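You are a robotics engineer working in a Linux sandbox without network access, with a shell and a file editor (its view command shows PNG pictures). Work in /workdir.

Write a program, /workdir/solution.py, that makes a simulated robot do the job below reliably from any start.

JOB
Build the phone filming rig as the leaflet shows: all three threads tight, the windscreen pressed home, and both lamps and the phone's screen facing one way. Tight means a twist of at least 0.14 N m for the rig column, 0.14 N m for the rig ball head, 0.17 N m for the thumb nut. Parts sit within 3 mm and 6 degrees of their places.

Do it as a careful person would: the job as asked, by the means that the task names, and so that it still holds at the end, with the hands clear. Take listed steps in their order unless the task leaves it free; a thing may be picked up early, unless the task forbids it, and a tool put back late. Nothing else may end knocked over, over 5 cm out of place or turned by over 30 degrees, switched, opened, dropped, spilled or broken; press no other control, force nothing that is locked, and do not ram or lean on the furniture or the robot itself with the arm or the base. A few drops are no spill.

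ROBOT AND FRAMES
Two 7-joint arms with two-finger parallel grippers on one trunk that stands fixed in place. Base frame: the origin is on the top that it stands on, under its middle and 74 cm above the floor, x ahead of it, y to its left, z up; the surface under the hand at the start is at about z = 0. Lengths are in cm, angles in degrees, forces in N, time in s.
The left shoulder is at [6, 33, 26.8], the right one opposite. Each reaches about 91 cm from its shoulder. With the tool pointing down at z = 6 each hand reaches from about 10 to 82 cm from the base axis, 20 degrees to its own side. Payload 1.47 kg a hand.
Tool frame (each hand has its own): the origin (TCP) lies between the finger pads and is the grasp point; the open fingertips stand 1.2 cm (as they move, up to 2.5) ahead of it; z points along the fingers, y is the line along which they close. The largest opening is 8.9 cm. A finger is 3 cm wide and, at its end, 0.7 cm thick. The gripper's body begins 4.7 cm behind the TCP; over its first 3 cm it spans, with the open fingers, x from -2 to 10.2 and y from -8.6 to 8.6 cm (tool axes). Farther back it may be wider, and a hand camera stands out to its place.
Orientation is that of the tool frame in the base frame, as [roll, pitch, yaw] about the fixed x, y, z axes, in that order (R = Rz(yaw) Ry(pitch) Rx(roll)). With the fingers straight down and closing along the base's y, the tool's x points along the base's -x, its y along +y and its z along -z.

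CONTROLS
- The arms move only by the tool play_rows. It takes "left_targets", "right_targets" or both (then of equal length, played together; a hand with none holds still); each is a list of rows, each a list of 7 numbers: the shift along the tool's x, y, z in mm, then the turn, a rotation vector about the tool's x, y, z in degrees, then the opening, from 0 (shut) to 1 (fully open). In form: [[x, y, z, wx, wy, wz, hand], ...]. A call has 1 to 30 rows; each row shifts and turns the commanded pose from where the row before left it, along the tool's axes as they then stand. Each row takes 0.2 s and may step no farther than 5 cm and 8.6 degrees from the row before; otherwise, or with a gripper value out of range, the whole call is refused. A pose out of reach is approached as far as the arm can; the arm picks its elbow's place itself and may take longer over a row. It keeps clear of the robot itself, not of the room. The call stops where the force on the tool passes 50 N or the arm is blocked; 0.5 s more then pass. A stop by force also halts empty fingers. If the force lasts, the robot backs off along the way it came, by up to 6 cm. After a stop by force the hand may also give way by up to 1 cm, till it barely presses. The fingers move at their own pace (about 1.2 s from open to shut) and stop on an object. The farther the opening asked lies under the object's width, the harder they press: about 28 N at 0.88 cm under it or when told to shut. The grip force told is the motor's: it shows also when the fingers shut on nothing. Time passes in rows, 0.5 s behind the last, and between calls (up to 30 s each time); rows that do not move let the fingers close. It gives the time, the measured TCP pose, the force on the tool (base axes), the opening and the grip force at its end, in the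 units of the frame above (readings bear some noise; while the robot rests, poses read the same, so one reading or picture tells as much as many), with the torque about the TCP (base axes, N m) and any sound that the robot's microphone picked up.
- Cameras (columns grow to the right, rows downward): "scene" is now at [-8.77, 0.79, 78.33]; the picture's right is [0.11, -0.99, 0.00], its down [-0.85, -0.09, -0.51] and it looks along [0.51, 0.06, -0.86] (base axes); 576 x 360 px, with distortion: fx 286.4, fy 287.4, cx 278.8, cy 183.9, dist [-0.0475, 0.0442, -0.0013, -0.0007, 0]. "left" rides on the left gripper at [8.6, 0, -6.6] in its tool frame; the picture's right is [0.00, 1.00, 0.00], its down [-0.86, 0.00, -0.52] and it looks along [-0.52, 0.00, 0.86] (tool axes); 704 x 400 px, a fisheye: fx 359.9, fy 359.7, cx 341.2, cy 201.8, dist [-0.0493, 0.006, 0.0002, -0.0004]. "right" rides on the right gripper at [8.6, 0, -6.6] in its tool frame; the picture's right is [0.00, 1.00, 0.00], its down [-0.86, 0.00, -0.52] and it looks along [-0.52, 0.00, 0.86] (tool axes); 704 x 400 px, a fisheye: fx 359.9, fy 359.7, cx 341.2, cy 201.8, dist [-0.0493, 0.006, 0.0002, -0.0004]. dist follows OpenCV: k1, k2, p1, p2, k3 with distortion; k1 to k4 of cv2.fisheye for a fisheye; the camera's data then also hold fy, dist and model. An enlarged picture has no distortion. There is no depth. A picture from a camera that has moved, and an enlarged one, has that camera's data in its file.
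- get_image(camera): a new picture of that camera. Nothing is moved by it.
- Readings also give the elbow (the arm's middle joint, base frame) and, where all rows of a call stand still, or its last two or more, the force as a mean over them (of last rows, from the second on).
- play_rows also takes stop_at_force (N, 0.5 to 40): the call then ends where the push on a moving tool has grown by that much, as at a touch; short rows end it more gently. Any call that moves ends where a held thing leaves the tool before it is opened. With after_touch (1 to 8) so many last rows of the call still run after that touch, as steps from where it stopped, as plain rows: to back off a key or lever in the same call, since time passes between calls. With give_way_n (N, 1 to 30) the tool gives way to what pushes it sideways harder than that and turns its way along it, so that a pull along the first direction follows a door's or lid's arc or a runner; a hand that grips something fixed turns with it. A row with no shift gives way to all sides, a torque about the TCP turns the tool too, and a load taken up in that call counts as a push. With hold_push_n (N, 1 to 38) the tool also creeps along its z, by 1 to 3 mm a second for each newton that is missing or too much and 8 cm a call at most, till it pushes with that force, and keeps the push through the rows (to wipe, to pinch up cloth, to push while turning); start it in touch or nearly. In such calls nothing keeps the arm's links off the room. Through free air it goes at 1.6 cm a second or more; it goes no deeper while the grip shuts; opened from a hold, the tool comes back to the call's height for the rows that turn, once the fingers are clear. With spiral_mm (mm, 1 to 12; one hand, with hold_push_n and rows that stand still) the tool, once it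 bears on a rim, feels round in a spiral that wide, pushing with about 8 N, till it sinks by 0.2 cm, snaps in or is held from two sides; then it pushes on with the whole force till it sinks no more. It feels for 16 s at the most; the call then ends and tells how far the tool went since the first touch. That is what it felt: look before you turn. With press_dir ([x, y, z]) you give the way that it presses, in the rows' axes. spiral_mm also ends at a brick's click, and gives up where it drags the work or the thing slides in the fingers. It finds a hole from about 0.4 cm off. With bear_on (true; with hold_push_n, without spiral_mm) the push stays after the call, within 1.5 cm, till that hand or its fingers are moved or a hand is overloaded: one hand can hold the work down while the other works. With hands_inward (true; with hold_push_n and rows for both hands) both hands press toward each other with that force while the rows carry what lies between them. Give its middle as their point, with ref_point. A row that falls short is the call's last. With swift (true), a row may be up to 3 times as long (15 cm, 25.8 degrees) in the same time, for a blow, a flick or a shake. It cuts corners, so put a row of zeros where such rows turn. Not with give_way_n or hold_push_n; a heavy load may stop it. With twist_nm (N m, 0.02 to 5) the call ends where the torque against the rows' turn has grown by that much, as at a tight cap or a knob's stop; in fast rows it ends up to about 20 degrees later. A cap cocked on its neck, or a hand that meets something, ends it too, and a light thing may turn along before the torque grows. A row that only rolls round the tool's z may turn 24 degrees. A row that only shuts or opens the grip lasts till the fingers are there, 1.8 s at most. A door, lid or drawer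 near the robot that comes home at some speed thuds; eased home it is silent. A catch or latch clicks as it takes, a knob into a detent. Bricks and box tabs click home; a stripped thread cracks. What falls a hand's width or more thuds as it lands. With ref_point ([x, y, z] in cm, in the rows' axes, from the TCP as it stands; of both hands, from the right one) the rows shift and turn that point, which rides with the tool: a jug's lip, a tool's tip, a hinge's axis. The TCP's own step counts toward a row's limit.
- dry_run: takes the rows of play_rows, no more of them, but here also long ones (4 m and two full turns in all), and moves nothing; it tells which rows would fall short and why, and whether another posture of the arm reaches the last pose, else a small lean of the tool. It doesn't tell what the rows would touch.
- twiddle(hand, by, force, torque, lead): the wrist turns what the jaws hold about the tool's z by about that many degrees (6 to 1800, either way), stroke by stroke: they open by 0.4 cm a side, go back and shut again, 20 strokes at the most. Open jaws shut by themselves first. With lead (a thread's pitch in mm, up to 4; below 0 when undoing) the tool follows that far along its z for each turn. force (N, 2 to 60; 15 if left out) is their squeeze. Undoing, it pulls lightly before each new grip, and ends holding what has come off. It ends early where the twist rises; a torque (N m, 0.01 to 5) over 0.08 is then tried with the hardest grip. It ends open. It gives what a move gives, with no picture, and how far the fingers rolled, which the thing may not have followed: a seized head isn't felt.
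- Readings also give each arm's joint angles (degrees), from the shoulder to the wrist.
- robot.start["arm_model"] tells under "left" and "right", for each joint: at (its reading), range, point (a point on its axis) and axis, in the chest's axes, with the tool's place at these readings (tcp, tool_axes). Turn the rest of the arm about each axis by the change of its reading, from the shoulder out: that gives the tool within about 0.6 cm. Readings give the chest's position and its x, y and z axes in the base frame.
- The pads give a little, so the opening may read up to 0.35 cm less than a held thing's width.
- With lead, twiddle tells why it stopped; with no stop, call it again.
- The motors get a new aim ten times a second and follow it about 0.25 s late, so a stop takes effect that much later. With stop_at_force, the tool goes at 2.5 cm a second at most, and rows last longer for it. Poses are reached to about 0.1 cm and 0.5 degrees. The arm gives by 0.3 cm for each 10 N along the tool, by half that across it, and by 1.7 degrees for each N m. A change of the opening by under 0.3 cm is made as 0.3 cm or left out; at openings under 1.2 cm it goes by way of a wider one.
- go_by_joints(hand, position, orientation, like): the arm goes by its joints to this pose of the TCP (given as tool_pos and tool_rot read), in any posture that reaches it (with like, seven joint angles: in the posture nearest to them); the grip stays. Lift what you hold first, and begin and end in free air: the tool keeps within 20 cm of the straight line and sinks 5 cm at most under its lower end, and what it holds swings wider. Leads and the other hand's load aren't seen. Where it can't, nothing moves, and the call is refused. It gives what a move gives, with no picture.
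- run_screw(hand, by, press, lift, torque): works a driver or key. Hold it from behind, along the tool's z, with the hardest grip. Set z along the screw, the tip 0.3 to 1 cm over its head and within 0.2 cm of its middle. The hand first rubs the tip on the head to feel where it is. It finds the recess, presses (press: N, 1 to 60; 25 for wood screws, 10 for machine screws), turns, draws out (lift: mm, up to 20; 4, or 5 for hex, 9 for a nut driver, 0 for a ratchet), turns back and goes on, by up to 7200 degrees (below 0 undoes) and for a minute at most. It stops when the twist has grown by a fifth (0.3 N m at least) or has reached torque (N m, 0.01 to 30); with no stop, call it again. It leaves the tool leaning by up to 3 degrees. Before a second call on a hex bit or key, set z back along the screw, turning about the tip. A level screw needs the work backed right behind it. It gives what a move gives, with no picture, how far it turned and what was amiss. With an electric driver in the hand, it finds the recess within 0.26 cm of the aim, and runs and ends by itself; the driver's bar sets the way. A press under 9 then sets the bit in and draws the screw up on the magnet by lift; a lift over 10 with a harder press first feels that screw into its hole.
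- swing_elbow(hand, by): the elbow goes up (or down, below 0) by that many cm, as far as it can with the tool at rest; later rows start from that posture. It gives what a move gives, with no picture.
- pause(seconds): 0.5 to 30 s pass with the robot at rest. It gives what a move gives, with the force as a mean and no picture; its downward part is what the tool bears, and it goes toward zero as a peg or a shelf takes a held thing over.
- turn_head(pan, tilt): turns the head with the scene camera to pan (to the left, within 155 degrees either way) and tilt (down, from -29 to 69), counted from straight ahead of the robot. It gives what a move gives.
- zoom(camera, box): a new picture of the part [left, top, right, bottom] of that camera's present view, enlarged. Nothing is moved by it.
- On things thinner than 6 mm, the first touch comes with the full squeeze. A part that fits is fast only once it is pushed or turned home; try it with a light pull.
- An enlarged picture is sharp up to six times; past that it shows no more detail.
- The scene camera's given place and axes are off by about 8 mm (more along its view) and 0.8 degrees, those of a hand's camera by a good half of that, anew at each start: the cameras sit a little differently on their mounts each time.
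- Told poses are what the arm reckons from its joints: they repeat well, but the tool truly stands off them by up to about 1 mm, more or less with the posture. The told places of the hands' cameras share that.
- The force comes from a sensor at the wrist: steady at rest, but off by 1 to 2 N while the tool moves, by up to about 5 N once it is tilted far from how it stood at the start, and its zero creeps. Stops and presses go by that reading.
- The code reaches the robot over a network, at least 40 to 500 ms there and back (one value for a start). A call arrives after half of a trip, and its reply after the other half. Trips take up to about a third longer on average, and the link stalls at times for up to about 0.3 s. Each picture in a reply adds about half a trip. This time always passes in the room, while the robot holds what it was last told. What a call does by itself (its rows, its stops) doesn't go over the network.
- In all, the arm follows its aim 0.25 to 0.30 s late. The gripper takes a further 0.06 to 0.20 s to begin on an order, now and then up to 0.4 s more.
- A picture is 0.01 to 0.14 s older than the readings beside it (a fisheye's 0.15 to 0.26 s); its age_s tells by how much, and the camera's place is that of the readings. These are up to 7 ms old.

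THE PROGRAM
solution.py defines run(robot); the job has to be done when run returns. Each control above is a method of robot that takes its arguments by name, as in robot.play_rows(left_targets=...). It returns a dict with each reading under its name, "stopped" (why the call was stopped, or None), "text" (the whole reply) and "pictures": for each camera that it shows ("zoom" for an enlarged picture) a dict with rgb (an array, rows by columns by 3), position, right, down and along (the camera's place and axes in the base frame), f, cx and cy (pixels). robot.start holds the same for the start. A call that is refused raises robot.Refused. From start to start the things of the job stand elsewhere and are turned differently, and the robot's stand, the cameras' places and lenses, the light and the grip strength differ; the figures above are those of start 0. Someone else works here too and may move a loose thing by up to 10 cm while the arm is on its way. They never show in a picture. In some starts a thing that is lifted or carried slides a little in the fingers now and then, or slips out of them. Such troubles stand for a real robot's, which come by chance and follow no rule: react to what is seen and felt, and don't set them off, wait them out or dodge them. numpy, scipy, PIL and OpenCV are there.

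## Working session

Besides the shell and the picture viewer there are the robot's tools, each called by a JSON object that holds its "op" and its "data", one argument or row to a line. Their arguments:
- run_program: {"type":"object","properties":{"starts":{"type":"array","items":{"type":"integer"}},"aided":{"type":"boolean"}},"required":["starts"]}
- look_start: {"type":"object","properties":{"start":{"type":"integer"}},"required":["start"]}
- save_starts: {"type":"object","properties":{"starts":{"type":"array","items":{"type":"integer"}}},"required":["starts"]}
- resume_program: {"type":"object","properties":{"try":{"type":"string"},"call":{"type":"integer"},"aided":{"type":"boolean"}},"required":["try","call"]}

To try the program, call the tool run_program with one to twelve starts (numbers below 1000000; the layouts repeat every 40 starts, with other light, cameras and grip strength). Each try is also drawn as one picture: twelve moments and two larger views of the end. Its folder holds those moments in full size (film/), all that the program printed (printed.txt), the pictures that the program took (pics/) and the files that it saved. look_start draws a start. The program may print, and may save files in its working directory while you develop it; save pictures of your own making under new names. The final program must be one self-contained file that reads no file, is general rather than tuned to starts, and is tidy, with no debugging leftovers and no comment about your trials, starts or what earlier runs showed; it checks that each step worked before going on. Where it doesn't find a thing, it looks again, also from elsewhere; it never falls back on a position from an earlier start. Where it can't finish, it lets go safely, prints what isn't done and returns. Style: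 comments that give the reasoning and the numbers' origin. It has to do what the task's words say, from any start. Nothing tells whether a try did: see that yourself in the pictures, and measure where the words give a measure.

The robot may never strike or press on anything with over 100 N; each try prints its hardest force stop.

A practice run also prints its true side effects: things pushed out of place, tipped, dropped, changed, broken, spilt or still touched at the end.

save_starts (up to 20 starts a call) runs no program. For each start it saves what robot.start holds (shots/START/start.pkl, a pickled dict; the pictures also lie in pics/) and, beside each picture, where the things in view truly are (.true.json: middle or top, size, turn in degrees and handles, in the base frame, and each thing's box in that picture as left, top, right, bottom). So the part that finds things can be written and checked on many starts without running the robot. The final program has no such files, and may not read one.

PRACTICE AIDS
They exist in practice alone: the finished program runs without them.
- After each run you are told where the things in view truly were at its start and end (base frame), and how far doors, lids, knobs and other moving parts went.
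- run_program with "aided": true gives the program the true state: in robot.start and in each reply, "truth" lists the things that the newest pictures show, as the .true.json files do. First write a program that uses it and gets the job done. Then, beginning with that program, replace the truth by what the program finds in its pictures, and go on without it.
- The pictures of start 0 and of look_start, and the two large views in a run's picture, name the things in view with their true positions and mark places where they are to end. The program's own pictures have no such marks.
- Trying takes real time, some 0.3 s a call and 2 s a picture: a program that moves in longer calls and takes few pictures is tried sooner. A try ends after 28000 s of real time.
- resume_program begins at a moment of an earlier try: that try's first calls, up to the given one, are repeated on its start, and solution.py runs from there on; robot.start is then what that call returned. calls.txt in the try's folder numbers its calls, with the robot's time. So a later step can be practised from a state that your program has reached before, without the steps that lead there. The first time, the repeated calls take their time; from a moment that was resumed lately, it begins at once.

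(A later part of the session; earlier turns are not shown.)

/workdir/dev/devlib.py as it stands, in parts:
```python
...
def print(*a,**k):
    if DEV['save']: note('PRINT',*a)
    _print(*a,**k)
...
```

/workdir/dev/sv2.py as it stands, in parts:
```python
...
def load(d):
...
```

View /workdir/dev/v.png

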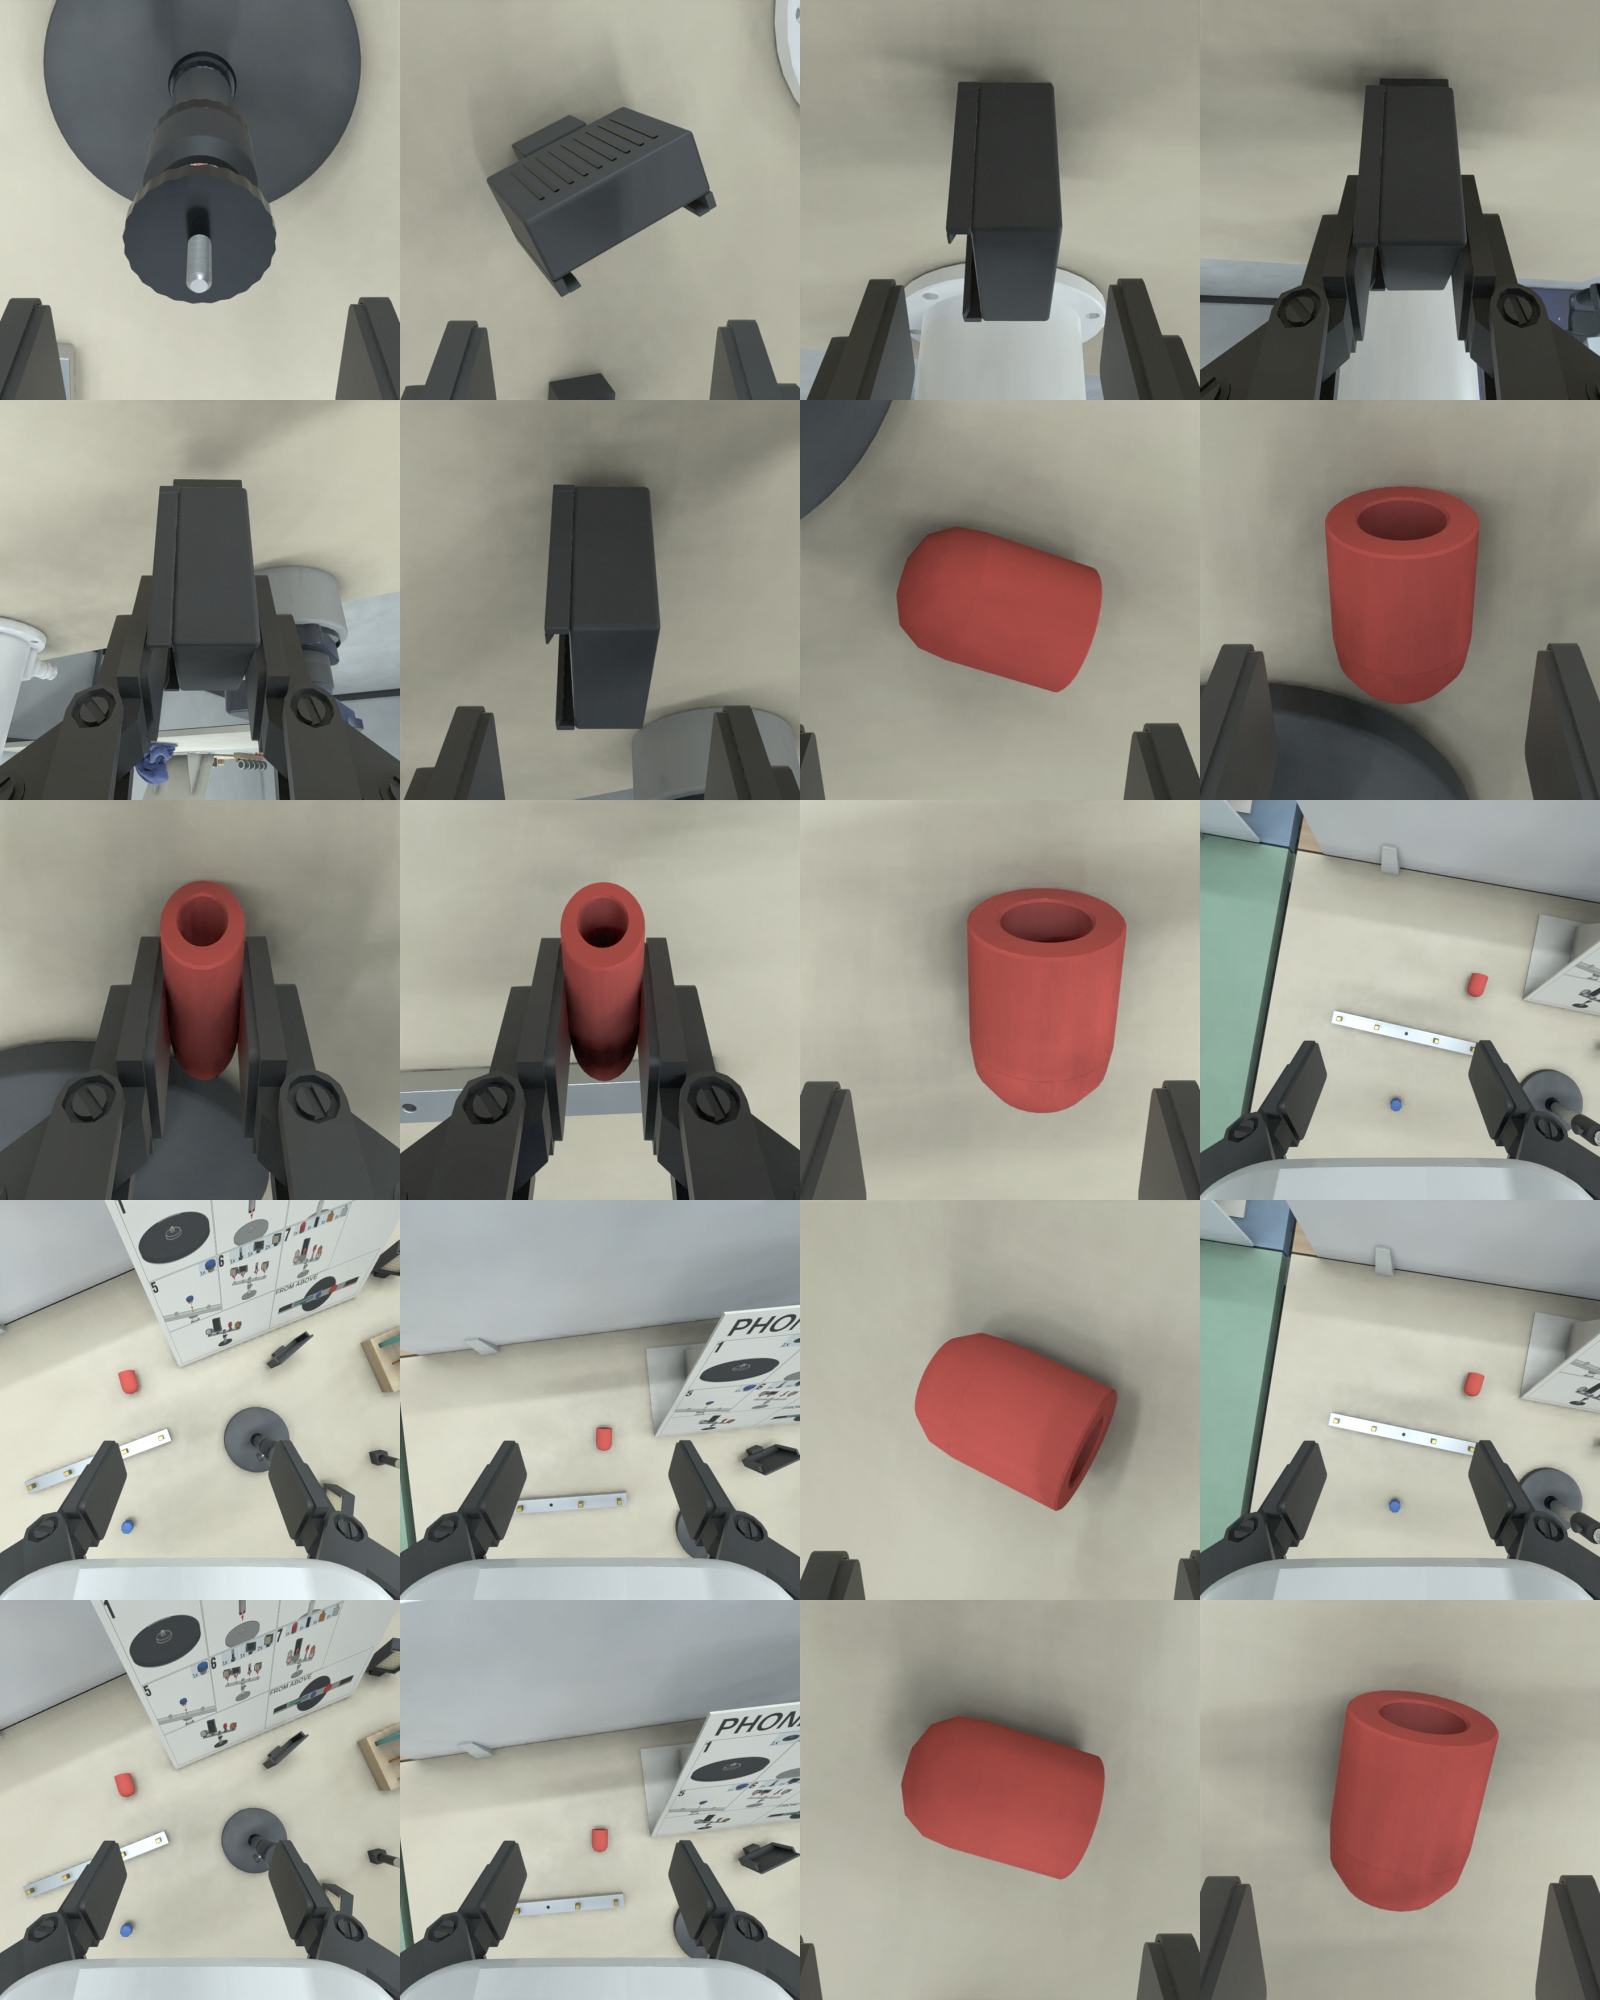

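```bash
cd /workdir && cat > dev/t60.py <<'E'
import cv2,json,numpy as np,sys
run=sys.argv[1]
for n in sys.argv[2:]:
    a=cv2.imread(f'{run}/pics/{n}_zoom.png').astype(float); c=json.load(open(f'{run}/pics/{n}_zoom.json'))
    if n==sys.argv[2]: print(c)
    m=((a[...,2]>1.8*a[...,1])&(a[...,2]>1.8*a[...,0])&(a[...,2]>45)).astype(np.uint8)
    k,lab,st,cen=cv2.connectedComponentsWithStats(m)
    if k<2: print(n,'none'); continue
    i=1+st[1:,4].argmax(); v,u=np.nonzero(lab==i)
    P=np.array(c['position']); d=np.array(c['along'])+np.outer((u-c['cx'])/c['f'],c['right'])+np.outer((v-c['cy'])/c['f'],c['down'])
    p=P+d*((1.7-P[2])/d[:,2])[:,None]; w=np.abs((1.7-P[2])/d[:,2])**2/np.abs(d[:,2])
    mu=(p*w[:,None]).sum(0)/w.sum(); C=np.cov(p[:,:2].T,aweights=w); e,V=np.linalg.eigh(C)
    print(n,'cam',P.round(1),'centre',mu[:2].round(2),'axis',round(np.degrees(np.arctan2(V[1,1],V[0,1]))%180,1),np.sqrt(e).round(2),len(u))
E
python dev/t60.py runs/042_start3029 387 391 394 397 401 406 410 413 417 421 425 428 432 439 443; sed -n '/^def put_down/,/^def /p' src/60_handle.py
```

```text
{'position': [68.06, 25.48, 14.14], 'right': [-0.1303, -0.9915, 0.0092], 'down': [-0.8381, 0.1151, 0.5333], 'along': [-0.5298, 0.0619, -0.8459], 'f': 1198.3, 'cx': 369.8, 'cy': 317.8, 'age_s': 0.23}
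387 cam [68.1 25.5 14.1] centre [59.45 25.76] axis 173.3 [0.9  1.59] 92701
391 cam [53.4 41.3 42. ] centre [59.24 26.  ] axis 167.8 [0.94 1.33] 1103
394 cam [49.8 13.7 42. ] centre [59.24 25.73] axis 175.8 [0.94 1.34] 1109
397 cam [67.5 25.6 42. ] centre [59.39 25.8 ] axis 171.6 [0.89 1.31] 1024
401 cam [65.4 32.8 17.3] centre [59.44 25.26] axis 1.2 [1.02 1.37] 71606
406 cam [53.7 40.6 42. ] centre [59.28 26.  ] axis 168.5 [0.94 1.32] 1099
410 cam [49.9 12.8 42. ] centre [59.33 25.73] axis 175.7 [0.95 1.33] 1113
413 cam [67.5 24.4 42. ] centre [59.4  25.83] axis 172.5 [0.89 1.3 ] 1015
417 cam [57.5 34.2 18.2] centre [59.58 25.24] axis 165.5 [1.02 1.38] 74290
421 cam [66.7 26.9 15.1] centre [59.45 25.68] axis 174.6 [0.91 1.49] 90182
425 cam [53.4 40.6 42. ] centre [59.23 25.98] axis 168.0 [0.94 1.33] 1101
428 cam [49.6 13.  42. ] centre [59.29 25.75] axis 176.0 [0.95 1.34] 1119
432 cam [67.4 24.7 42. ] centre [59.4  25.79] axis 171.4 [0.89 1.3 ] 1017
439 cam [41.7 36.4 11.4] centre [59.91 25.33] axis 157.9 [0.96 2.49] 73347
443 cam [54.6 26.3 15.7] centre [60.4  25.98] axis 172.4 [0.89 1.47] 92145
def put_down(job, hand, goal, posture):
    """Sets the held part on the table, or back where it was."""
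    part = hand.held
    hand.travel(shift(z=5) @ goal @ inv(hand.hold), posture)
    check_hold(job, hand)
    tool = goal @ inv(hand.hold)
    if hand.approach(shift(z=0.6) @ tool, 0.5, 5):
        hand.slide(shift(z=-0.5) @ tool, 0.05, stop_at_force=2.5)
    elif goal is not hand.origin:
        raise Trouble("something is in the way on the table", goal[:3, 3])
    note("put down", (hand.T - tool)[:3, 3], hand.force)
    open_hand(hand)
    part.T = goal
    if goal is not hand.origin:
        part.T, part.askew = shift(z=-corners(part)[:, 2].min()) @ goal, False
    draw_back(hand, part)
    if part.kind == "bar" and lean(goal) > 20:  # it has rolled on by itself
        part.lost = True
        look_again(job, part.middle())
    else:
        locate(job, [part], [hand.look(corners(part), 1.5)], (0.3, 0.1, 0.5, 3), 0.55)


def set_aside(job, hand):
```

```bash
cd /workdir && grep -n "mistaken" src/*.py; cat src/48_survey.py | sed -n 1,158p
```

```text
src/35_find.py:116:    `mistaken` are poses that a closer look has not borne out.
src/35_find.py:121:    def __init__(self, sightings, known, unlikely=0, mistaken=()):
src/35_find.py:122:        self.sightings, self.known, self.unlikely, self.mistaken = sightings, known, np.float32(unlikely), mistaken
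src/35_find.py:217:                     for T in self.mistaken)
src/45_grips.py:64:        self.mistaken = []  # the poses at which a close look did not find it
src/48_survey.py:89:            chart = Chart(sightings, job.bodies(), off_table + far, part.mistaken)
src/48_survey.py:136:    missed = [part for part in present if any(T is part.T for T in part.mistaken)]  # by a close look
src/60_handle.py:23:        parts[-1].mistaken.append(parts[-1].T)
src/60_handle.py:217:    part.mistaken.append(part.T)
src/60_handle.py:236:    part.mistaken.append(part.T)


# ---------------------------------------------------------------- surveying the table

# Where the left camera looks down from; the right one mirrors it.  At this height the gripper
# passes over the leaflet and the partition, and the views overlap on all of the table.
STATIONS = ((14, 68, 52), (34, 44, 52), (36, 10, 52), (20, 12, 52))
MORE_STATIONS = ((24, 56, 50), (46, 28, 50), (44, -8, 50), (26, -6, 50), (14, 14, 50))
# The big things come first, so that a small one is not taken for a piece of them.
BY_SIZE = ("bar", "phone", "lamp 1", "lamp 2", "cradle", "ball head", "microphone", "column", "windscreen",
           "orange filter", "white filter", "nut")
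# What a part may fall onto: the table, the rack, the base or a filter's slot, and the phone's slot.
LEVELS = (0, 2.6, 1.6, 0.6)


def tour(job, stations):
    """Wide pictures from both hands, each as (hand, view, the robot's balls)."""
    shots = []
    for hand, side in zip(job.hands, (1, -1)):
        hand.set_width(FULL_WIDTH)
        for x, y, z in stations:
            shot = hand.look_down([(x, side * y, z)])
            if shot:
                shots.append((hand, *shot))
    return shots


def sightings_of(shots):
    """Shots as sightings, by the cameras' mounts as they are known by now."""
    for hand, view, _ in shots:
        view.T = view.told @ hand.mount
        if hand.table_colour is None:
            hand.table_colour = table_colour([v for h, v, _ in shots if h is hand])
    return [Sighting(view, hand.table_colour, balls) for hand, view, balls in shots]


def map_table(job, sightings):
    """The grid points within the outline of the bare table, but for those under the robot."""
    bare = cv2.morphologyEx((Chart(sightings, []).layer(0)[1] > 0.8).astype(np.uint8), cv2.MORPH_OPEN, np.ones((3, 3)))
    _, labels, stats, _ = cv2.connectedComponentsWithStats(bare)
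    largest = labels == 1 + stats[1:, cv2.CC_STAT_AREA].argmax()
    table = cv2.fillConvexPoly(np.zeros_like(bare), cv2.convexHull(cv2.findNonZero(largest.astype(np.uint8))), 1) > 0
    for foot in [np.zeros(3)] + [hand.arm.shoulder for hand in job.hands]:
        table &= np.linalg.norm(GRID - foot[:2], axis=2) > 8
    return table


def partition_behind(leaflet, table):
    """The partition stands along that edge of the table which the leaflet has its back to."""
    points = np.concatenate([GRID[table], apply(leaflet.T, leaflet.shape.all_corners)[:, :2]])
    middle, back = points.mean(0), heading(leaflet.T[:3, 1])
    distance, yaw = min((((points - middle) @ turn("z", a)[:2, 0]).max(), a) for a in back + np.arange(-20, 21))
    return Body(PARTITION, shift(*middle) @ turn("z", yaw - 90) @ shift(y=distance))


def find_furniture(job, sightings):
    """Finds the leaflet, the partition, the base and the rack with its things; whether all were there."""
    job.table, job.fixed = map_table(job, sightings), []
    full_rack = joined([Body(EMPTY_RACK, np.eye(4))] + [Body(SHAPES[name], T) for name, T in RACK.items()]).shape
    found = []
    for shape, spins in ((LEAFLET, 1), (SHAPES["base"], 360), (full_rack, 1)):
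        chart = Chart(sightings, found[:], ~job.table)
        if job.calibrated:
            score, T = chart.find(shape, [np.eye(4)], spins)
        else:  # the views may be a cm apart as yet, so that only the colours count
            score, T = chart.guesses(shape, np.eye(4), 360 / spins, 1)[0]
            score -= 0.5
        note("furniture", score, T[:2, 3] if T is not None else None)
        if score < 0.35:
            return False
        found.append(Body(shape, on_table(T)))
    leaflet, base, rack = found
    if leaflet.T[:2, 1] @ (leaflet.T - base.T)[:2, 3] < 0:  # it faces the work
        leaflet.T = leaflet.T @ turn("z", 180)
    if job.calibrated:
        leaflet.T = Chart(sightings, [base, rack]).climb(LEAFLET, leaflet.T)
    job.fixed = [leaflet, Body(EMPTY_RACK, rack.T), partition_behind(leaflet, job.table)]
    for name, T in {"base": base.T, **{name: rack.T @ T for name, T in RACK.items()}}.items():
        job.parts[name].T, job.parts[name].lost = T, False
    return True


def search(job, sightings, least, fallen=False):
    """Looks for the lost parts in these sightings; whether none is left."""
    off_table = cv2.dilate(job.table.astype(np.uint8), np.ones((17, 17))) == 0  # shadows can eat into its outline
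    for part in (job.parts[name] for name in BY_SIZE):
        if part.lost:
            far = 0.008 * np.linalg.norm(GRID - part.middle()[:2], axis=2) if fallen else 0  # it seldom rolls far
            chart = Chart(sightings, job.bodies(), off_table + far, part.mistaken)
            poses = [shift(z=z) @ T for z in (LEVELS if fallen else [0]) for T in part.rests]
            score, T = chart.find(part.shape, poses, 360 if part.kind in ROUND else len(part.spins))
            note("search", part.name, score, T[:3, 3] if T is not None else None, lean(T) if T is not None else None)
            part.askew = fallen and (score < 0.75 or apply(T, part.shape.all_corners)[:, 2].min() > 0.35)
            if fallen and score < 0.85:
                loose, askew = chart.find_askew(part.shape, poses)
                note("askew", loose, apply(askew, part.shape.middle), askew[2, :3])
                if loose > score + 0.08:  # with more freedom any fit gets a little better
                    score, T, part.askew = loose, askew, True
            if score <= least:
                continue
            if part.kind == "phone" and T[2, 1] < 0.5:
                # Its screen looks the same from both ends.  It topples over its lower edge, or else keeps its heading.
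                T = min(T, Body(part.shape, T).flipped("y"),
                        key=lambda A: np.linalg.norm((A - part.T)[:3, 3]) - 10 * A[:3, 2] @ part.T[:3, 2])
            part.T, part.lost, part.on = T, False, None
    return not any(part.lost for part in job.parts.values())


def survey(job):
    """Finds all things, and calibrates both cameras on the way."""
    job.floor = 36  # the partition's height, until it is known where things stand
    for hand in job.hands:
        hand.go(shift(z=max(job.floor + 8 - hand.T[2, 3], 1)) @ hand.T, 3.5)
    shots = tour(job, STATIONS)
    if not find_furniture(job, sightings_of(shots)):
        shots += tour(job, MORE_STATIONS)
        if not find_furniture(job, sightings_of(shots)):
            raise Trouble("the leaflet, the base or the rack can't be found")
    job.floor = 6  # the fingertips then pass over the parts, which are not known yet
    base = job.parts["base"]
    for hand in job.hands:
        hand.claim_room()
        calibrate(hand, base, [b for b in job.bodies() if b is not base])
    job.calibrated, sightings = True, sightings_of(shots)
    if not (find_furniture(job, sightings) and search(job, sightings, 0.6)):
        sightings = sightings_of(shots + tour(job, MORE_STATIONS))
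        if not find_furniture(job, sightings):
            raise Trouble("the leaflet, the base or the rack can't be found")
        search(job, sightings, 0.45)
    job.floor = 0


def review(job, sightings):
    """Checks that the rig and the parts are where they were; gives the parts that are not."""
    present = [part for part in job.parts.values() if not part.lost]
    missed = [part for part in present if any(T is part.T for T in part.mistaken)]  # by a close look
    rig = [part for part in present if part.fitted]
    whole = joined(rig)
    chart = Chart(sightings, [b for b in job.bodies() if b not in rig], ~job.table)
    score, T = chart.confirm(whole.shape, whole.T)
    note("review rig", score)
    if score is not None and score < 0.5:
        score, T = max((score, T), chart.find(whole.shape, [np.eye(4)], 1 if job.parts["bar"].fitted else 360),
                       key=lambda found: found[0])
    if score is not None and score > 0.4:
        move_along(rig, on_table(T) @ inv(whole.T))
    gone = [part for part in missed if not part.fitted]
    for part in present:
        # Of the rig, only what sits on a peg can come off.  The rack's things are too thin to be sure of from above.
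        if part.on is job.parts["bar"] if part.fitted else part not in missed and part.name not in RACK:
            score, T = Chart(sightings, [b for b in job.bodies() if b is not part]).confirm(part.shape, part.T)
            note("review", part.name, score)
            if score is not None and score < 0.35 and (part in missed or not part.fitted):
                gone.append(part)
    return gone


def look_again(job, point):
```

```bash
cd /workdir && cat src/35_find.py; cat src/20_fit.py
```

```text
# ---------------------------------------------------------------- finding things on the table

# Colours against the table's, so that they hold in any light: the ranges of log brightness,
# log red over green and log blue over green, as read off the parts in pictures.
COLOURS = {
    "table": ((-0.7, 0.7), (-0.04, 0.04), (-0.045, 0.045)),
    "black": ((-9, -0.65), (-0.2, 0.1), (-0.15, 0.3)),
    "screen": ((-9, -0.5), (-0.2, 0.7), (-1.0, 0.3)),
    "steel": ((-0.9, 9), (-0.2, 0.02), (0.04, 0.3)),
    "white": ((-0.7, 9), (-0.15, 0.02), (0.025, 0.25)),
    "paper": ((-0.7, 9), (-0.07, 0.0), (0.04, 0.12)),
    "panel": ((-0.8, 0.3), (-0.03, 0.07), (-0.25, 0.02)),
    "wood": ((-1.1, 0.3), (0.04, 0.2), (-0.3, -0.04)),
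    "brass": ((-1.5, 9), (-0.05, 0.22), (-1.2, -0.18)),
    "orange": ((-2, 9), (0.22, 0.7), (-1.5, -0.25)),
    "red": ((-9, 9), (0.6, 9), (-0.3, 0.3)),
    "blue": ((-9, 9), (-9, -0.2), (0.4, 9)),
    "teal": ((-9, 9), (-9, -0.3), (-0.2, 0.3)),
}
COLOUR_INDEX = {name: i for i, name in enumerate(COLOURS)}
CELL = 0.5
# All of the table that the arms reach, as a grid of points.
GRID = np.stack(np.meshgrid(np.arange(-15, 90, CELL), np.arange(-80, 80, CELL), indexing="ij"), -1)


def colour_measures(rgb):
    red, green, blue = np.moveaxis(np.log(rgb + 4), -1, 0)  # the 4 keeps the grain in black from counting as a colour
    return np.stack([green, red - green, blue - green])


def table_colour(views):
    """The middle colour right in front of the robot, where the table fills most of what the gripper leaves free."""
    points, pixels = np.array([[x, y, 0] for x in range(14, 46) for y in range(-25, 26)], float), []
    for view in views:
        uv = view.project(points)
        u, v = uv[view.inside(uv) & (view.cast(uv, [view.gripper])[1] < 0)].astype(int).T
        pixels.append(view.smooth[v, u])
    return np.median(colour_measures(np.concatenate(pixels)), 1)


def settled(shape, T):
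    """A turned shape's pose with its middle over the origin and its lowest point on the table."""
    return shift(*-apply(T, shape.middle)[:2], -apply(T, shape.all_corners)[:, 2].min()) @ T


def rests(shape, spins):
    """The poses in which a shape can lie on the table, but for its yaw.  The upright one is first."""
    planes, found = ConvexHull(shape.all_corners).equations, []
    for down in (-UP, [0, 1, 0], [0, -1, 0], [1, 0, 0], [-1, 0, 0], [0, 1, 1], [0, -1, 1], UP):
        for _ in range(3):  # it settles on the face of its hull that lies under its centroid
            slope = np.maximum(planes[:, :3] @ down, 1e-9)
            down = planes[(-(planes[:, :3] @ shape.centroid + planes[:, 3]) / slope).argmin(), :3]
        if all((spin[:3, :3] @ down) @ -T[2, :3] < 0.95 for T in found for spin in spins):
            found.append(settled(shape, pose(R=Rotation.align_vectors([-UP], [down])[0].as_matrix())))
    return found


class Sighting:
    """A wide view, with how well each pixel suits each colour, and which pixels show the robot."""

    STRIDE = 6  # masks are made on every sixth pixel

    def __init__(self, view, table, balls):
        self.view = view
        measures = colour_measures(view.smooth) - table[:, None, None]
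        self.suits = np.empty(measures.shape[1:] + (len(COLOURS),), np.uint8)
        for i, ranges in enumerate(COLOURS.values()):
            inside = [np.minimum(m - low, high - m) / soft
                      for m, (low, high), soft in zip(measures, ranges, (0.2, 0.025, 0.03))]
            self.suits[..., i] = 255 * np.clip(0.5 + np.minimum.reduce(inside), 0, 1)
        self.uv = np.stack(np.meshgrid(*[np.arange(0.0, n, self.STRIDE) for n in view.size]), -1)
        self.casts = {}
        to = balls[:, :3] - view.eye
        along = view.rays(self.uv) @ to.T
        self.robot = (((to ** 2).sum(1) - np.maximum(along, 0) ** 2 < balls[:, 3] ** 2).any(-1)
                      | np.isfinite(self.cast(view.gripper)[0]))

    def cast(self, body):
        """A body's depth and colour at each pixel."""
        key = id(body.shape), body.T.tobytes()
        if key not in self.casts:
            depth, _, piece = (a.reshape(self.uv.shape[:2]) for a in self.view.cast(self.uv.reshape(-1, 2), [body]))
            self.casts[key] = depth, np.array([COLOUR_INDEX.get(c, 0) for c in body.shape.colours], np.uint8)[piece]
        return self.casts[key]

    def backdrop(self, known):
        """For each pixel: how far off a new thing would show in it, and the colour that it has if there is none.

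        Only the table, wood and black plastic are plain enough for that, and not at their outlines.
        """
        depth, colour = np.where(self.robot, 0, np.inf), np.zeros(self.robot.shape, np.uint8)
        for d, c in map(self.cast, known):
            depth, colour = np.minimum(d, depth), np.where(d < depth, c, colour)
        around = np.ones((3, 3), np.uint8)
        plain = (np.isin(colour, [COLOUR_INDEX[c] for c in ("table", "wood", "black")])
                 & (cv2.erode(colour, around) == cv2.dilate(colour, around)))
        return np.where(plain, cv2.erode(depth, around), 0), colour

    def read(self, points, backdrop):
        """The colours' shares at these points, the backdrop's in the table's stead; and which points are in sight."""
        uv = self.view.project(points)
        u, v = np.moveaxis(uv.clip(0, self.view.size - 1).round().astype(int), -1, 0)
        depth, colour = (a[v // self.STRIDE, u // self.STRIDE] for a in backdrop)
        valid = self.view.inside(uv) & (np.linalg.norm(points - self.view.eye, axis=-1) < depth + 0.5)
        suits = self.suits[v, u]
        suits[..., 0] = self.suits[v, u, colour]
        return suits * (valid[..., None] / np.float32(255)), valid


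class Chart:
    """What some sightings show beside the known things.

    `unlikely` marks down the grid points as places for a new thing, by 1 for those off the table.
    `mistaken` are poses that a closer look has not borne out.
    """

    HEIGHT = 17  # up to the bar on the rig; what is higher adds nothing

    def __init__(self, sightings, known, unlikely=0, mistaken=()):
        self.sightings, self.known, self.unlikely, self.mistaken = sightings, known, np.float32(unlikely), mistaken
        self.backdrops = [s.backdrop(known) for s in sightings]
        self.layers = {}

    def layer(self, z):
        """At a height: each colour's mean share, and how free a point is: whether any view sees table through it."""
        if z in self.layers:
            return self.layers[z]
        points = np.dstack([GRID, np.full(GRID.shape[:2], z)])
        total, free, count = 0, 0, 0
        for sighting, backdrop in zip(self.sightings, self.backdrops):
            suits, valid = sighting.read(points, backdrop)
            total, free, count = total + suits, np.maximum(free, suits[..., 0]), count + valid
        mean = total / np.maximum(count, 1).astype(np.float32)[..., None]
        mean[count == 0, 0] = 0.4  # what no view shows is more likely table than not
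        self.layers[z] = np.moveaxis(mean - mean[..., :1], -1, 0).copy(), np.where(count, free, 0.5).astype(np.float32)
        return self.layers[z]

    def probes(self, body):
        """Points of a body as seen from above, with their colours and weights, and points all round it."""
        rng = np.random.default_rng(0)
        cloud, found = body.cloud(), []
        for x, y in ((0, 0), (25, 0), (-25, 0), (0, 25), (0, -25)):
            eye = np.array([x, y, 50.0])
            rays = unit(cloud[rng.integers(len(cloud), size=200)] + rng.normal(0, 0.3, (200, 3)) - eye)
            depth, piece = body.shape.cast(apply(inv(body.T), eye), rays @ body.T[:3, :3])
            found += [(eye + r * (d + 0.15), body.shape.colours[k]) for r, d, k in zip(rays, depth, piece) if k >= 0]
        inner = []
        for colour in sorted({c for _, c in found}):  # a big patch of colour tells little more than a small one
            points = np.array([p for p, c in found if c == colour and p[2] < self.HEIGHT]).reshape(-1, 3)
            inner += [(p, COLOUR_INDEX[colour]) for p in rng.permutation(points)[:int(1.2 * len(points) ** 0.5)]]
        outline = apply(body.T, body.shape.all_corners)[:, :2]
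        outline = outline[ConvexHull(outline).vertices]
        sides = np.roll(outline, -1, 0) - outline
        lengths = np.linalg.norm(sides, axis=1)
        at = np.linspace(0, lengths.sum(), 24, endpoint=False)
        k = np.searchsorted(lengths.cumsum(), at, "right")
        along = unit(sides[k])
        ring = outline[k] + along * (at - lengths.cumsum()[k] + lengths[k])[:, None] + along[:, ::-1] * [0.8, -0.8]
        return inner, np.c_[ring, np.full(len(ring), cloud[:, 2].min() + min(np.ptp(cloud[:, 2]) / 2, 2))]

    def guesses(self, shape, rest, period, count):
        """The likeliest poses: the shape's colours inside it and bare table round it."""
        inner, ring = self.probes(Body(shape, rest))
        terms = ([(p, self.layer(round(p[2]))[0][c], 1 / len(inner)) for p, c in inner]
                 + [(p, self.layer(round(p[2]))[1], 0.7 / len(ring)) for p in ring])
        step = min(15, math.degrees(1.2 / np.linalg.norm(ring[:, :2], axis=1).max()))  # the rim moves 1.2 cm
        (nx, ny), found = GRID.shape[:2], []
        for yaw in np.arange(0, period, step):
            score, R = np.zeros((nx, ny), np.float32) - self.unlikely, turn("z", yaw)
            for p, layer, weight in terms:
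                i, j = (apply(R, p)[:2] / CELL).round().astype(int)
                score[max(-i, 0):nx - max(i, 0), max(-j, 0):ny - max(j, 0)] += \
                    np.float32(weight) * layer[max(i, 0):nx + min(i, 0), max(j, 0):ny + min(j, 0)]
            for _ in range(3):
                i, j = np.unravel_index(score.argmax(), score.shape)
                found.append((float(score[i, j]), shift(*GRID[i, j]) @ R @ rest))
                score[max(i - 6, 0):i + 7, max(j - 6, 0):j + 7] = -9
        best = []
        for score, T in sorted(found, key=lambda f: -f[0]):
            middle = apply(T, shape.middle)
            if len(best) < count and all(np.linalg.norm(apply(B, shape.middle) - middle) > 2
                                         or abs(wrap(apart(B, T)[1], period)) > 35 for _, B in best):
                best.append((score, T))
        return best

    def shares(self, body):
        """For each sighting: the part of a body that it shows, and how well the colours there suit it."""
        cloud = body.cloud()[::max(len(body.shape.cloud()) // 300, 1)]
        colours = np.array([COLOUR_INDEX[c] for c in body.shape.colours])
        inner = cloud + 0.12 * (body.middle() - cloud)
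        for sighting, backdrop in zip(self.sightings, self.backdrops):
            suits, valid = sighting.read(inner, backdrop)
            _, which, piece = sighting.view.cast(sighting.view.project(inner), [body])
            hit = np.nonzero(valid & (which == 0))[0]
            suits[:, COLOUR_INDEX["steel"]] += 0.7 * suits[:, 0]  # steel mirrors the table
            suits[:, COLOUR_INDEX["black"]] *= 1 - 0.6 * suits[:, 0]  # black in front of black proves little
            colour = colours[piece[hit]]
            weights = np.bincount(colour)[colour] ** -0.5  # the small patches of colour tell the most
            yield valid.mean(), np.average(suits[hit, colour], weights=weights) if len(hit) else 0.0

    def confirm(self, shape, T, askew=False):
        """Fits a guess to the edges.  Gives how well edges and colours agree (0 to 1, None if unseen), and the pose."""
        body = Body(shape, T)
        shown = np.array([share for share, _ in self.shares(body)])
        distance = np.array([np.linalg.norm(s.view.eye - body.middle()) for s in self.sightings])
        use = [i for i in np.argsort(-shown / distance)[:4] if shown[i] > 0.5]
        if not use:
            return None, T
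        sigma = [0.3, 0.3, 0.5, 7, 7, 7] if askew else [0.45, 0.45, 0.1, 0.5, 0.5, body.yaw_for(0.6)]
        fit = Fit([self.sightings[i].view for i in use], body, self.known, pose(body.middle()), sigma)
        colour = np.array([suits for _, suits in self.shares(Body(shape, fit.T))])[use].mean()
        if apply(fit.T, shape.all_corners)[:, 2].min() < -0.6:  # sunk into the table
            return 0.0, fit.T
        doubts = sum(np.linalg.norm(apply(fit.T - T, shape.middle)) < 1 and fit.T[:, 2] @ T[:, 2] > 0.95
                     for T in self.mistaken)
        # The smallest part shows some 15 edge points in each view.  Far fewer than that can match by chance.
        return fit.quality * min(colour, 1) * min(fit.count / 30, 1) * 0.8 ** doubts, fit.T

    def find(self, shape, poses, spins=1):
        """The best score and pose for a shape that lies in one of these ways; upright it is alike in `spins` yaws."""
        def better(best, T):
            score, T = self.confirm(shape, T)
            return (score, T) if score and score > best[0] else best

        best = 0.0, None
        for rest in poses:
            for _, T in self.guesses(shape, rest, 360 / spins if lean(rest) < 5 else 360, 5):
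                if best[0] < 0.85:
                    best = better(best, T)
            if best[0] > 0.75:  # another thing does not get so far, but the same one end for end may
                break
        return better(best, Body(shape, best[1]).reversed()) if best[0] else best

    def climb(self, shape, T):
        """For a thing so big and plain that its colours leave it some cm in doubt: moves it till its edges fit well."""
        steps = [shift(2.5 * x, 2.5 * y) @ turn("z", 6 * yaw) for x, y, yaw in itertools.product((-1, 0, 1), repeat=3)]
        for _ in range(3):
            score, T = self.confirm(shape, T)
            if score and score < 0.65:
                _, T = max((self.confirm(shape, T @ step) for step in steps), key=lambda found: found[0] or 0)
            T = on_table(T)
        return T

    def tumble(self, shape, point):
        """The pose near a point in which the shape's silhouettes cover the most of its colours; by a random search."""
        rng, hull = np.random.default_rng(0), ConvexHull(shape.all_corners)
        faces = shape.all_corners[hull.simplices] - shape.middle
        areas = np.linalg.norm(np.cross(faces[:, 1] - faces[:, 0], faces[:, 2] - faces[:, 0]), axis=1)
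        k = np.searchsorted(areas.cumsum() / areas.sum(), (np.arange(200) + 0.5) / 200)
        points, normals = (rng.dirichlet([1, 1, 1], len(k))[..., None] * faces[k]).sum(1), hull.equations[k, :3]
        colours = [COLOUR_INDEX[c] for c in set(shape.colours)]
        middles, turns = point + rng.normal(0, 1.5, (600, 3)), Rotation.random(600, random_state=0)
        for step in np.geomspace(0.3 * shape.radius, 0.08, 22):
            R, cover = turns.as_matrix().transpose(0, 2, 1), 0
            world = middles[:, None] + points @ R
            for sighting, backdrop in zip(self.sightings, self.backdrops):
                suits = sighting.read(world, backdrop)[0]
                facing = abs((normals @ R * unit(middles - sighting.view.eye)[:, None]).sum(-1))
                gain = 2 * suits[..., colours].max(-1) * (1 - 0.6 * suits[..., 0]) - 1 + (suits.max(-1) == 0)
                cover += (gain * facing * (world[..., 2] > -0.3)).sum(1)
            best = np.argsort(-cover)[np.arange(600) % 100]
            spread = step * (np.arange(600) >= 100)[:, None]  # the best hundred stay as they are
            middles = middles[best] + spread * rng.normal(0, 0.6, (600, 3))
            turns = Rotation.from_rotvec(spread * rng.normal(0, 1.5 / shape.radius, (600, 3))) * turns[best]
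        return pose(middles[0], turns[0].as_matrix()) @ shift(*-shape.middle)

    def find_askew(self, shape, poses):
        """The best score and pose for a shape that may lean on something: the best fits are shaken and fitted anew."""
        guesses = sorted((g for rest in poses for g in self.guesses(shape, rest, 360, 3)), key=lambda g: -g[0])
        body = Body(shape, self.tumble(shape, apply(guesses[0][1], shape.middle)))
        tries = [T for _, T in guesses[:20]] + [body.T, *map(body.flipped, "xyz")]  # all have much the same outline
        rng, found, middle = np.random.default_rng(0), [], pose(shape.middle)
        for shake in (1, 0.6, 0.3, 0):
            found = sorted(found + [self.confirm(shape, T, askew=True) for T in tries], key=lambda f: -(f[0] or 0))
            tries = [T @ middle @ twist_pose(rng.normal(0, shake * np.repeat([0.5, 0.2], 3))) @ inv(middle)
                     for _, T in found[:4] for _ in range(6)]
        return found[0][0] or 0.0, found[0][1]


# ---------------------------------------------------------------- measuring a pose in a picture

class Body:
    """A shape at a pose."""

    def __init__(self, shape, T):
        self.shape, self.T = shape, T

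    def middle(self):
        return apply(self.T, self.shape.middle)

    def cloud(self):
        return apply(self.T, self.shape.cloud())

    def yaw_for(self, cm):
        """The turn about the vertical that moves the body's rim by so many cm."""
        return math.degrees(cm / np.linalg.norm((self.cloud() - self.middle())[:, :2], axis=1).max())

    def reversed(self):
        """Its pose when turned end for end on the table."""
        return pose(self.middle()) @ turn("z", 180) @ pose(-self.middle()) @ self.T

    def flipped(self, axis):
        """Its pose after half a turn about one of its own axes."""
        return self.T @ pose(self.shape.middle) @ turn(axis, 180) @ pose(-self.shape.middle)


def joined(bodies):
    """Several bodies as one, at the first one's pose."""
    T = bodies[0].T
    return Body(Shape(*[(colour, apply(inv(T) @ b.T, c)) for b in bodies
                        for colour, c in zip(b.shape.colours, b.shape.corners)]), T)


def move_along(bodies, change):
    for body in bodies:
        body.T = change @ body.T


class View:
    """An enlarged picture, which has no distortion.  `mount` corrects the camera's told pose."""

    def __init__(self, picture, mount, gripper=None):
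        axes = np.column_stack([picture[k] for k in ("right", "down", "along")])
        self.told = pose(picture["position"], Rotation.from_matrix(axes).as_matrix())
        self.T = self.told @ mount
        self.f, self.centre = picture["f"], np.array([picture["cx"], picture["cy"]])
        self.smooth = cv2.GaussianBlur(picture["rgb"].astype(np.float32), (0, 0), 0.8)
        self.size = np.array(self.smooth.shape[1::-1])
        self.gripper = gripper

    @property
    def eye(self):
        return self.T[:3, 3]

    def project(self, points):
        c = (points - self.eye) @ self.T[:3, :3]
        return c[..., :2] / np.maximum(c[..., 2:], 1e-3) * self.f + self.centre

    def rays(self, uv):
        c = (uv - self.centre) / self.f
        return unit(np.concatenate([c, np.ones(c.shape[:-1] + (1,))], -1)) @ self.T[:3, :3].T

    def inside(self, uv, margin=0):
        return ((uv >= margin) & (uv < self.size - 1 - margin)).all(-1)

    def scale(self, point):
        """Pixels to the cm at a point."""
        return self.f / max((point - self.eye) @ self.T[:3, 2], 1.0)

    def cast(self, uv, bodies):
        """For each pixel: the distance to the nearest body, its index (-1 for none) and its piece."""
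        rays = self.rays(uv)
        depth, which, piece = np.full(len(uv), np.inf), np.full(len(uv), -1), np.full(len(uv), -1)
        for i, body in enumerate(bodies):
            to = body.middle() - self.eye
            if not (to @ to - np.maximum(rays @ to, 0) ** 2 < body.shape.radius ** 2).any():
                continue
            d, k = body.shape.cast(apply(inv(body.T), self.eye), rays @ body.T[:3, :3])
            nearer = d < depth - 1e-4
            depth[nearer], which[nearer], piece[nearer] = d[nearer], i, k[nearer]
        return depth, which, piece


class Edges:
    """A body's visible edges in a view, and how strongly the picture shows an edge across each."""

    STEP = 0.5  # pixels between two samples across an edge

    def __init__(self, view, body, others, reach):
        self.view, shape = view, body.shape
        scale = view.scale(body.middle())
        gap = max(5.0 / scale, 0.08)
        points, along, owner, rim = shape.contour(apply(inv(body.T), view.eye), gap, True)
        world = apply(body.T, points)
        uv = view.project(world)
        keep = view.inside(uv, 4)
        points, along, owner, rim, world, uv = (a[keep] for a in (points, along, owner, rim, world, uv))
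        tangent = unit(view.project(apply(body.T, points + 0.01 * along)) - uv)
        normal = tangent[:, ::-1] * [1, -1]

        # A ray on either side of an edge tells whether it is hidden, and what it stands out against.
        scene = [body] + list(others) + ([view.gripper] if view.gripper else [])
        depth, which, piece = (a.reshape(2, -1) for a in
                               view.cast(np.concatenate([uv - normal, uv + normal]), scene))
        own = (which == 0) & (piece == owner)
        outer, n = np.where(own[1] & ~own[0], 0, 1), np.arange(len(uv))
        normal = normal * (2 * outer - 1)[:, None]
        behind = depth[outer, n] - np.linalg.norm(world - view.eye, axis=1)
        colour = np.array([shape.colours[k] for k in owner], dtype=object)
        against = np.array([scene[i].shape.colours[k] if i >= 0 else "table"
                            for i, k in zip(which[outer, n], piece[outer, n])], dtype=object)
        alike = colour == against
        keep = (np.where(rim, own[0] != own[1], own.all(0)) & (behind > -0.15) & (against != "gripper")
                & ~(rim & alike & (behind < 0.3)) & (colour != "screen"))
        self.points, self.uv, self.normal = points[keep], uv[keep], normal[keep]
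        self.colour, self.owner = colour[keep], owner[keep]
        # Edges between faces of one colour show only by their shading, if at all.
        self.sure = ~alike[keep]
        self.weight = np.where(self.sure, 1.0, 0.3)

        half = int(max(reach * scale, 3) / self.STEP) + 4
        self.offsets = np.arange(-half, half + 1) * self.STEP
        self.tolerance = max(1.2, shape.accuracy * scale)  # pixels
        self.strength = np.zeros((len(self.uv), len(self.offsets)), np.float32)
        if len(self.uv):
            self._read(tangent[keep], against[keep])

    def _read(self, tangent, against):
        across = self.uv[:, None] + self.offsets[:, None] * self.normal[:, None]
        profile = sum(cv2.remap(self.view.smooth, (across + s * tangent[:, None]).astype(np.float32), None,
                                cv2.INTER_LINEAR, borderMode=cv2.BORDER_REPLICATE) for s in (-2, 0, 2)) / 3
        step = np.zeros_like(profile)
        step[:, 2:-2] = profile[:, 4:] - profile[:, :-4]
        self.slope = np.linalg.norm(step, axis=2)
        level = profile.mean(2)
        contrast = self.slope / (level + 25)  # relative, so that it holds in any light
        # Black plastic is darker than whatever else there is.
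        dark = (self.colour == "black").astype(float) - (against == "black")
        contrast *= np.where(dark[:, None] * step.sum(2) < 0, 0.25, 1.0)
        peak = np.zeros(contrast.shape, bool)
        peak[:, 1:-1] = (self.slope[:, 1:-1] >= self.slope[:, :-2]) & (self.slope[:, 1:-1] > self.slope[:, 2:])
        # Grain and soft shadows stay under a contrast of 0.05; from 0.25 on an edge is plain.
        self.strength = (peak * np.clip((contrast - 0.05) / 0.2, 0, 1) ** 0.5).astype(np.float32)

    def misfit(self, T):
        """How far the edges move across themselves when the body takes this pose."""
        return ((self.view.project(apply(T, self.points)) - self.uv) * self.normal).sum(1)

    def nearest(self, at, width):
        """Place and strength of the picture's edge that best explains each offset."""
        gain = self.strength * np.exp(-0.5 * ((self.offsets - at[:, None]) / width) ** 2)
        k = gain.argmax(1).clip(1, len(self.offsets) - 2)
        n = np.arange(len(k))
        if not len(k):
            return at, at
        a, b, c = (self.slope[n, k + d] for d in (-1, 0, 1))
        top = np.clip(0.5 * (a - c) / np.minimum(a - 2 * b + c, -1e-6), -1, 1)
        return self.offsets[k] + top * self.STEP, self.strength[n, k]


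def jacobian(function, n):
    return np.stack([(function(1e-4 * e) - function(-1e-4 * e)) / 2e-4 for e in np.eye(n)], 1)


class Fit:
    """The pose of a body that puts its edges on those in some views.

    It may leave its present pose by about `sigma`: three shifts (cm) and three turns (degrees) in
    the axes of `frame`.  `quality` is the share of the outline that the pictures then confirm, and
    `newest` that share for the last picture alone.
    """

    def __init__(self, views, body, others, frame, sigma):
        self.start, self.frame = body.T, frame
        self.sigma = np.concatenate([sigma[:3], np.radians(sigma[3:])])
        moved, x = Body(body.shape, body.T), np.zeros(6)
        size = np.linalg.norm(body.middle() - frame[:3, 3]) + body.shape.radius
        reach = min(2.2 * math.hypot(self.sigma[:3].max(), self.sigma[3:].max() * size), 2.0)
        for stage, r in enumerate((reach, max(reach / 4, 0.12), 0.08)):
            self.edges = [Edges(v, moved, others, r) for v in views]
            self.count = sum(e.sure.sum() for e in self.edges)
            if self.count < 12:
                self.T, self.quality, self.newest, self.spread = body.T, 0.0, 0.0, self.sigma
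                return
            base = x
            J = np.concatenate([jacobian(lambda d: e.misfit(self._pose(base + d)), 6) for e in self.edges])
            if stage < 2:
                x = base + self._search(J, base, 1.0 if stage == 0 else 0.3)
            x = self._polish(J, base, x)
            moved.T = self._pose(x)
        self.T, self.moved = moved.T, x * self.sigma

    def _pose(self, x):
        return self.frame @ twist_pose(x * self.sigma) @ inv(self.frame) @ self.start

    def _split(self, values):
        return zip(self.edges, np.split(values, np.cumsum([len(e.uv) for e in self.edges])[:-1], axis=-1))

    def _search(self, J, base, spread):
        """Cross-entropy search, first on blurred edges, so that a wrong edge nearby is no trap."""
        rng = np.random.default_rng(0)
        mean, cov = np.zeros(6), np.eye(6) * spread ** 2
        for _ in range(6):
            tries = rng.multivariate_normal(mean, cov, 500)
            tries[0], tries[1] = mean, 0
            score = -0.003 * ((base + tries) ** 2).sum(1) * self.count
            for e, at in self._split(tries @ J.T):
                if not len(e.uv):
                    continue
                width = max(0.3 * at.std(0).mean(), e.tolerance) / e.STEP
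                blurred = e.strength.copy()
                for d in range(1, min(int(2 * width) + 1, blurred.shape[1])):
                    fade = math.exp(-0.5 * (d / width) ** 2)
                    np.maximum(blurred[:, d:], fade * e.strength[:, :-d], out=blurred[:, d:])
                    np.maximum(blurred[:, :-d], fade * e.strength[:, d:], out=blurred[:, :-d])
                blurred[:, [0, -1]] = 0
                k = ((at - e.offsets[0]) / e.STEP).round().astype(int).clip(0, blurred.shape[1] - 1)
                score += blurred[np.arange(len(e.uv)), k] @ e.weight
            best = tries[np.argsort(-score)[:30]]
            mean, cov = best.mean(0), 1.3 * np.cov(best.T) + 1e-8 * np.eye(6)
        return best[0]

    def _polish(self, J, base, x):
        """Gauss-Newton steps toward the nearest edges."""
        for width in (3, 2, 1.5, 1, 1):
            miss, weight, good = [], [], []
            for e, at in self._split(J @ (x - base)):
                place, strength = e.nearest(at, width * e.tolerance)
                r = (place - at) / e.tolerance
                miss.append(place - at)
                # Neighbouring samples share their errors: each counts as if 1.5 tolerances off.
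                weight.append(e.weight * strength / (1 + (r / width) ** 2) ** 2 / (1.5 * e.tolerance) ** 2)
                good.append((np.minimum(2 * strength, 1) * (abs(r) < 1.5))[e.sure])
            miss, weight = np.concatenate(miss), np.concatenate(weight)
            H = J.T @ (J * weight[:, None]) + np.eye(6)
            x = x + np.linalg.solve(H, J.T @ (weight * miss) - x)
        self.quality = float(np.concatenate(good).mean())
        self.newest = float(good[-1].mean()) if len(good[-1]) >= 12 else self.quality
        self.spread = np.sqrt(np.diag(np.linalg.inv(H))) * self.sigma
        return x
```

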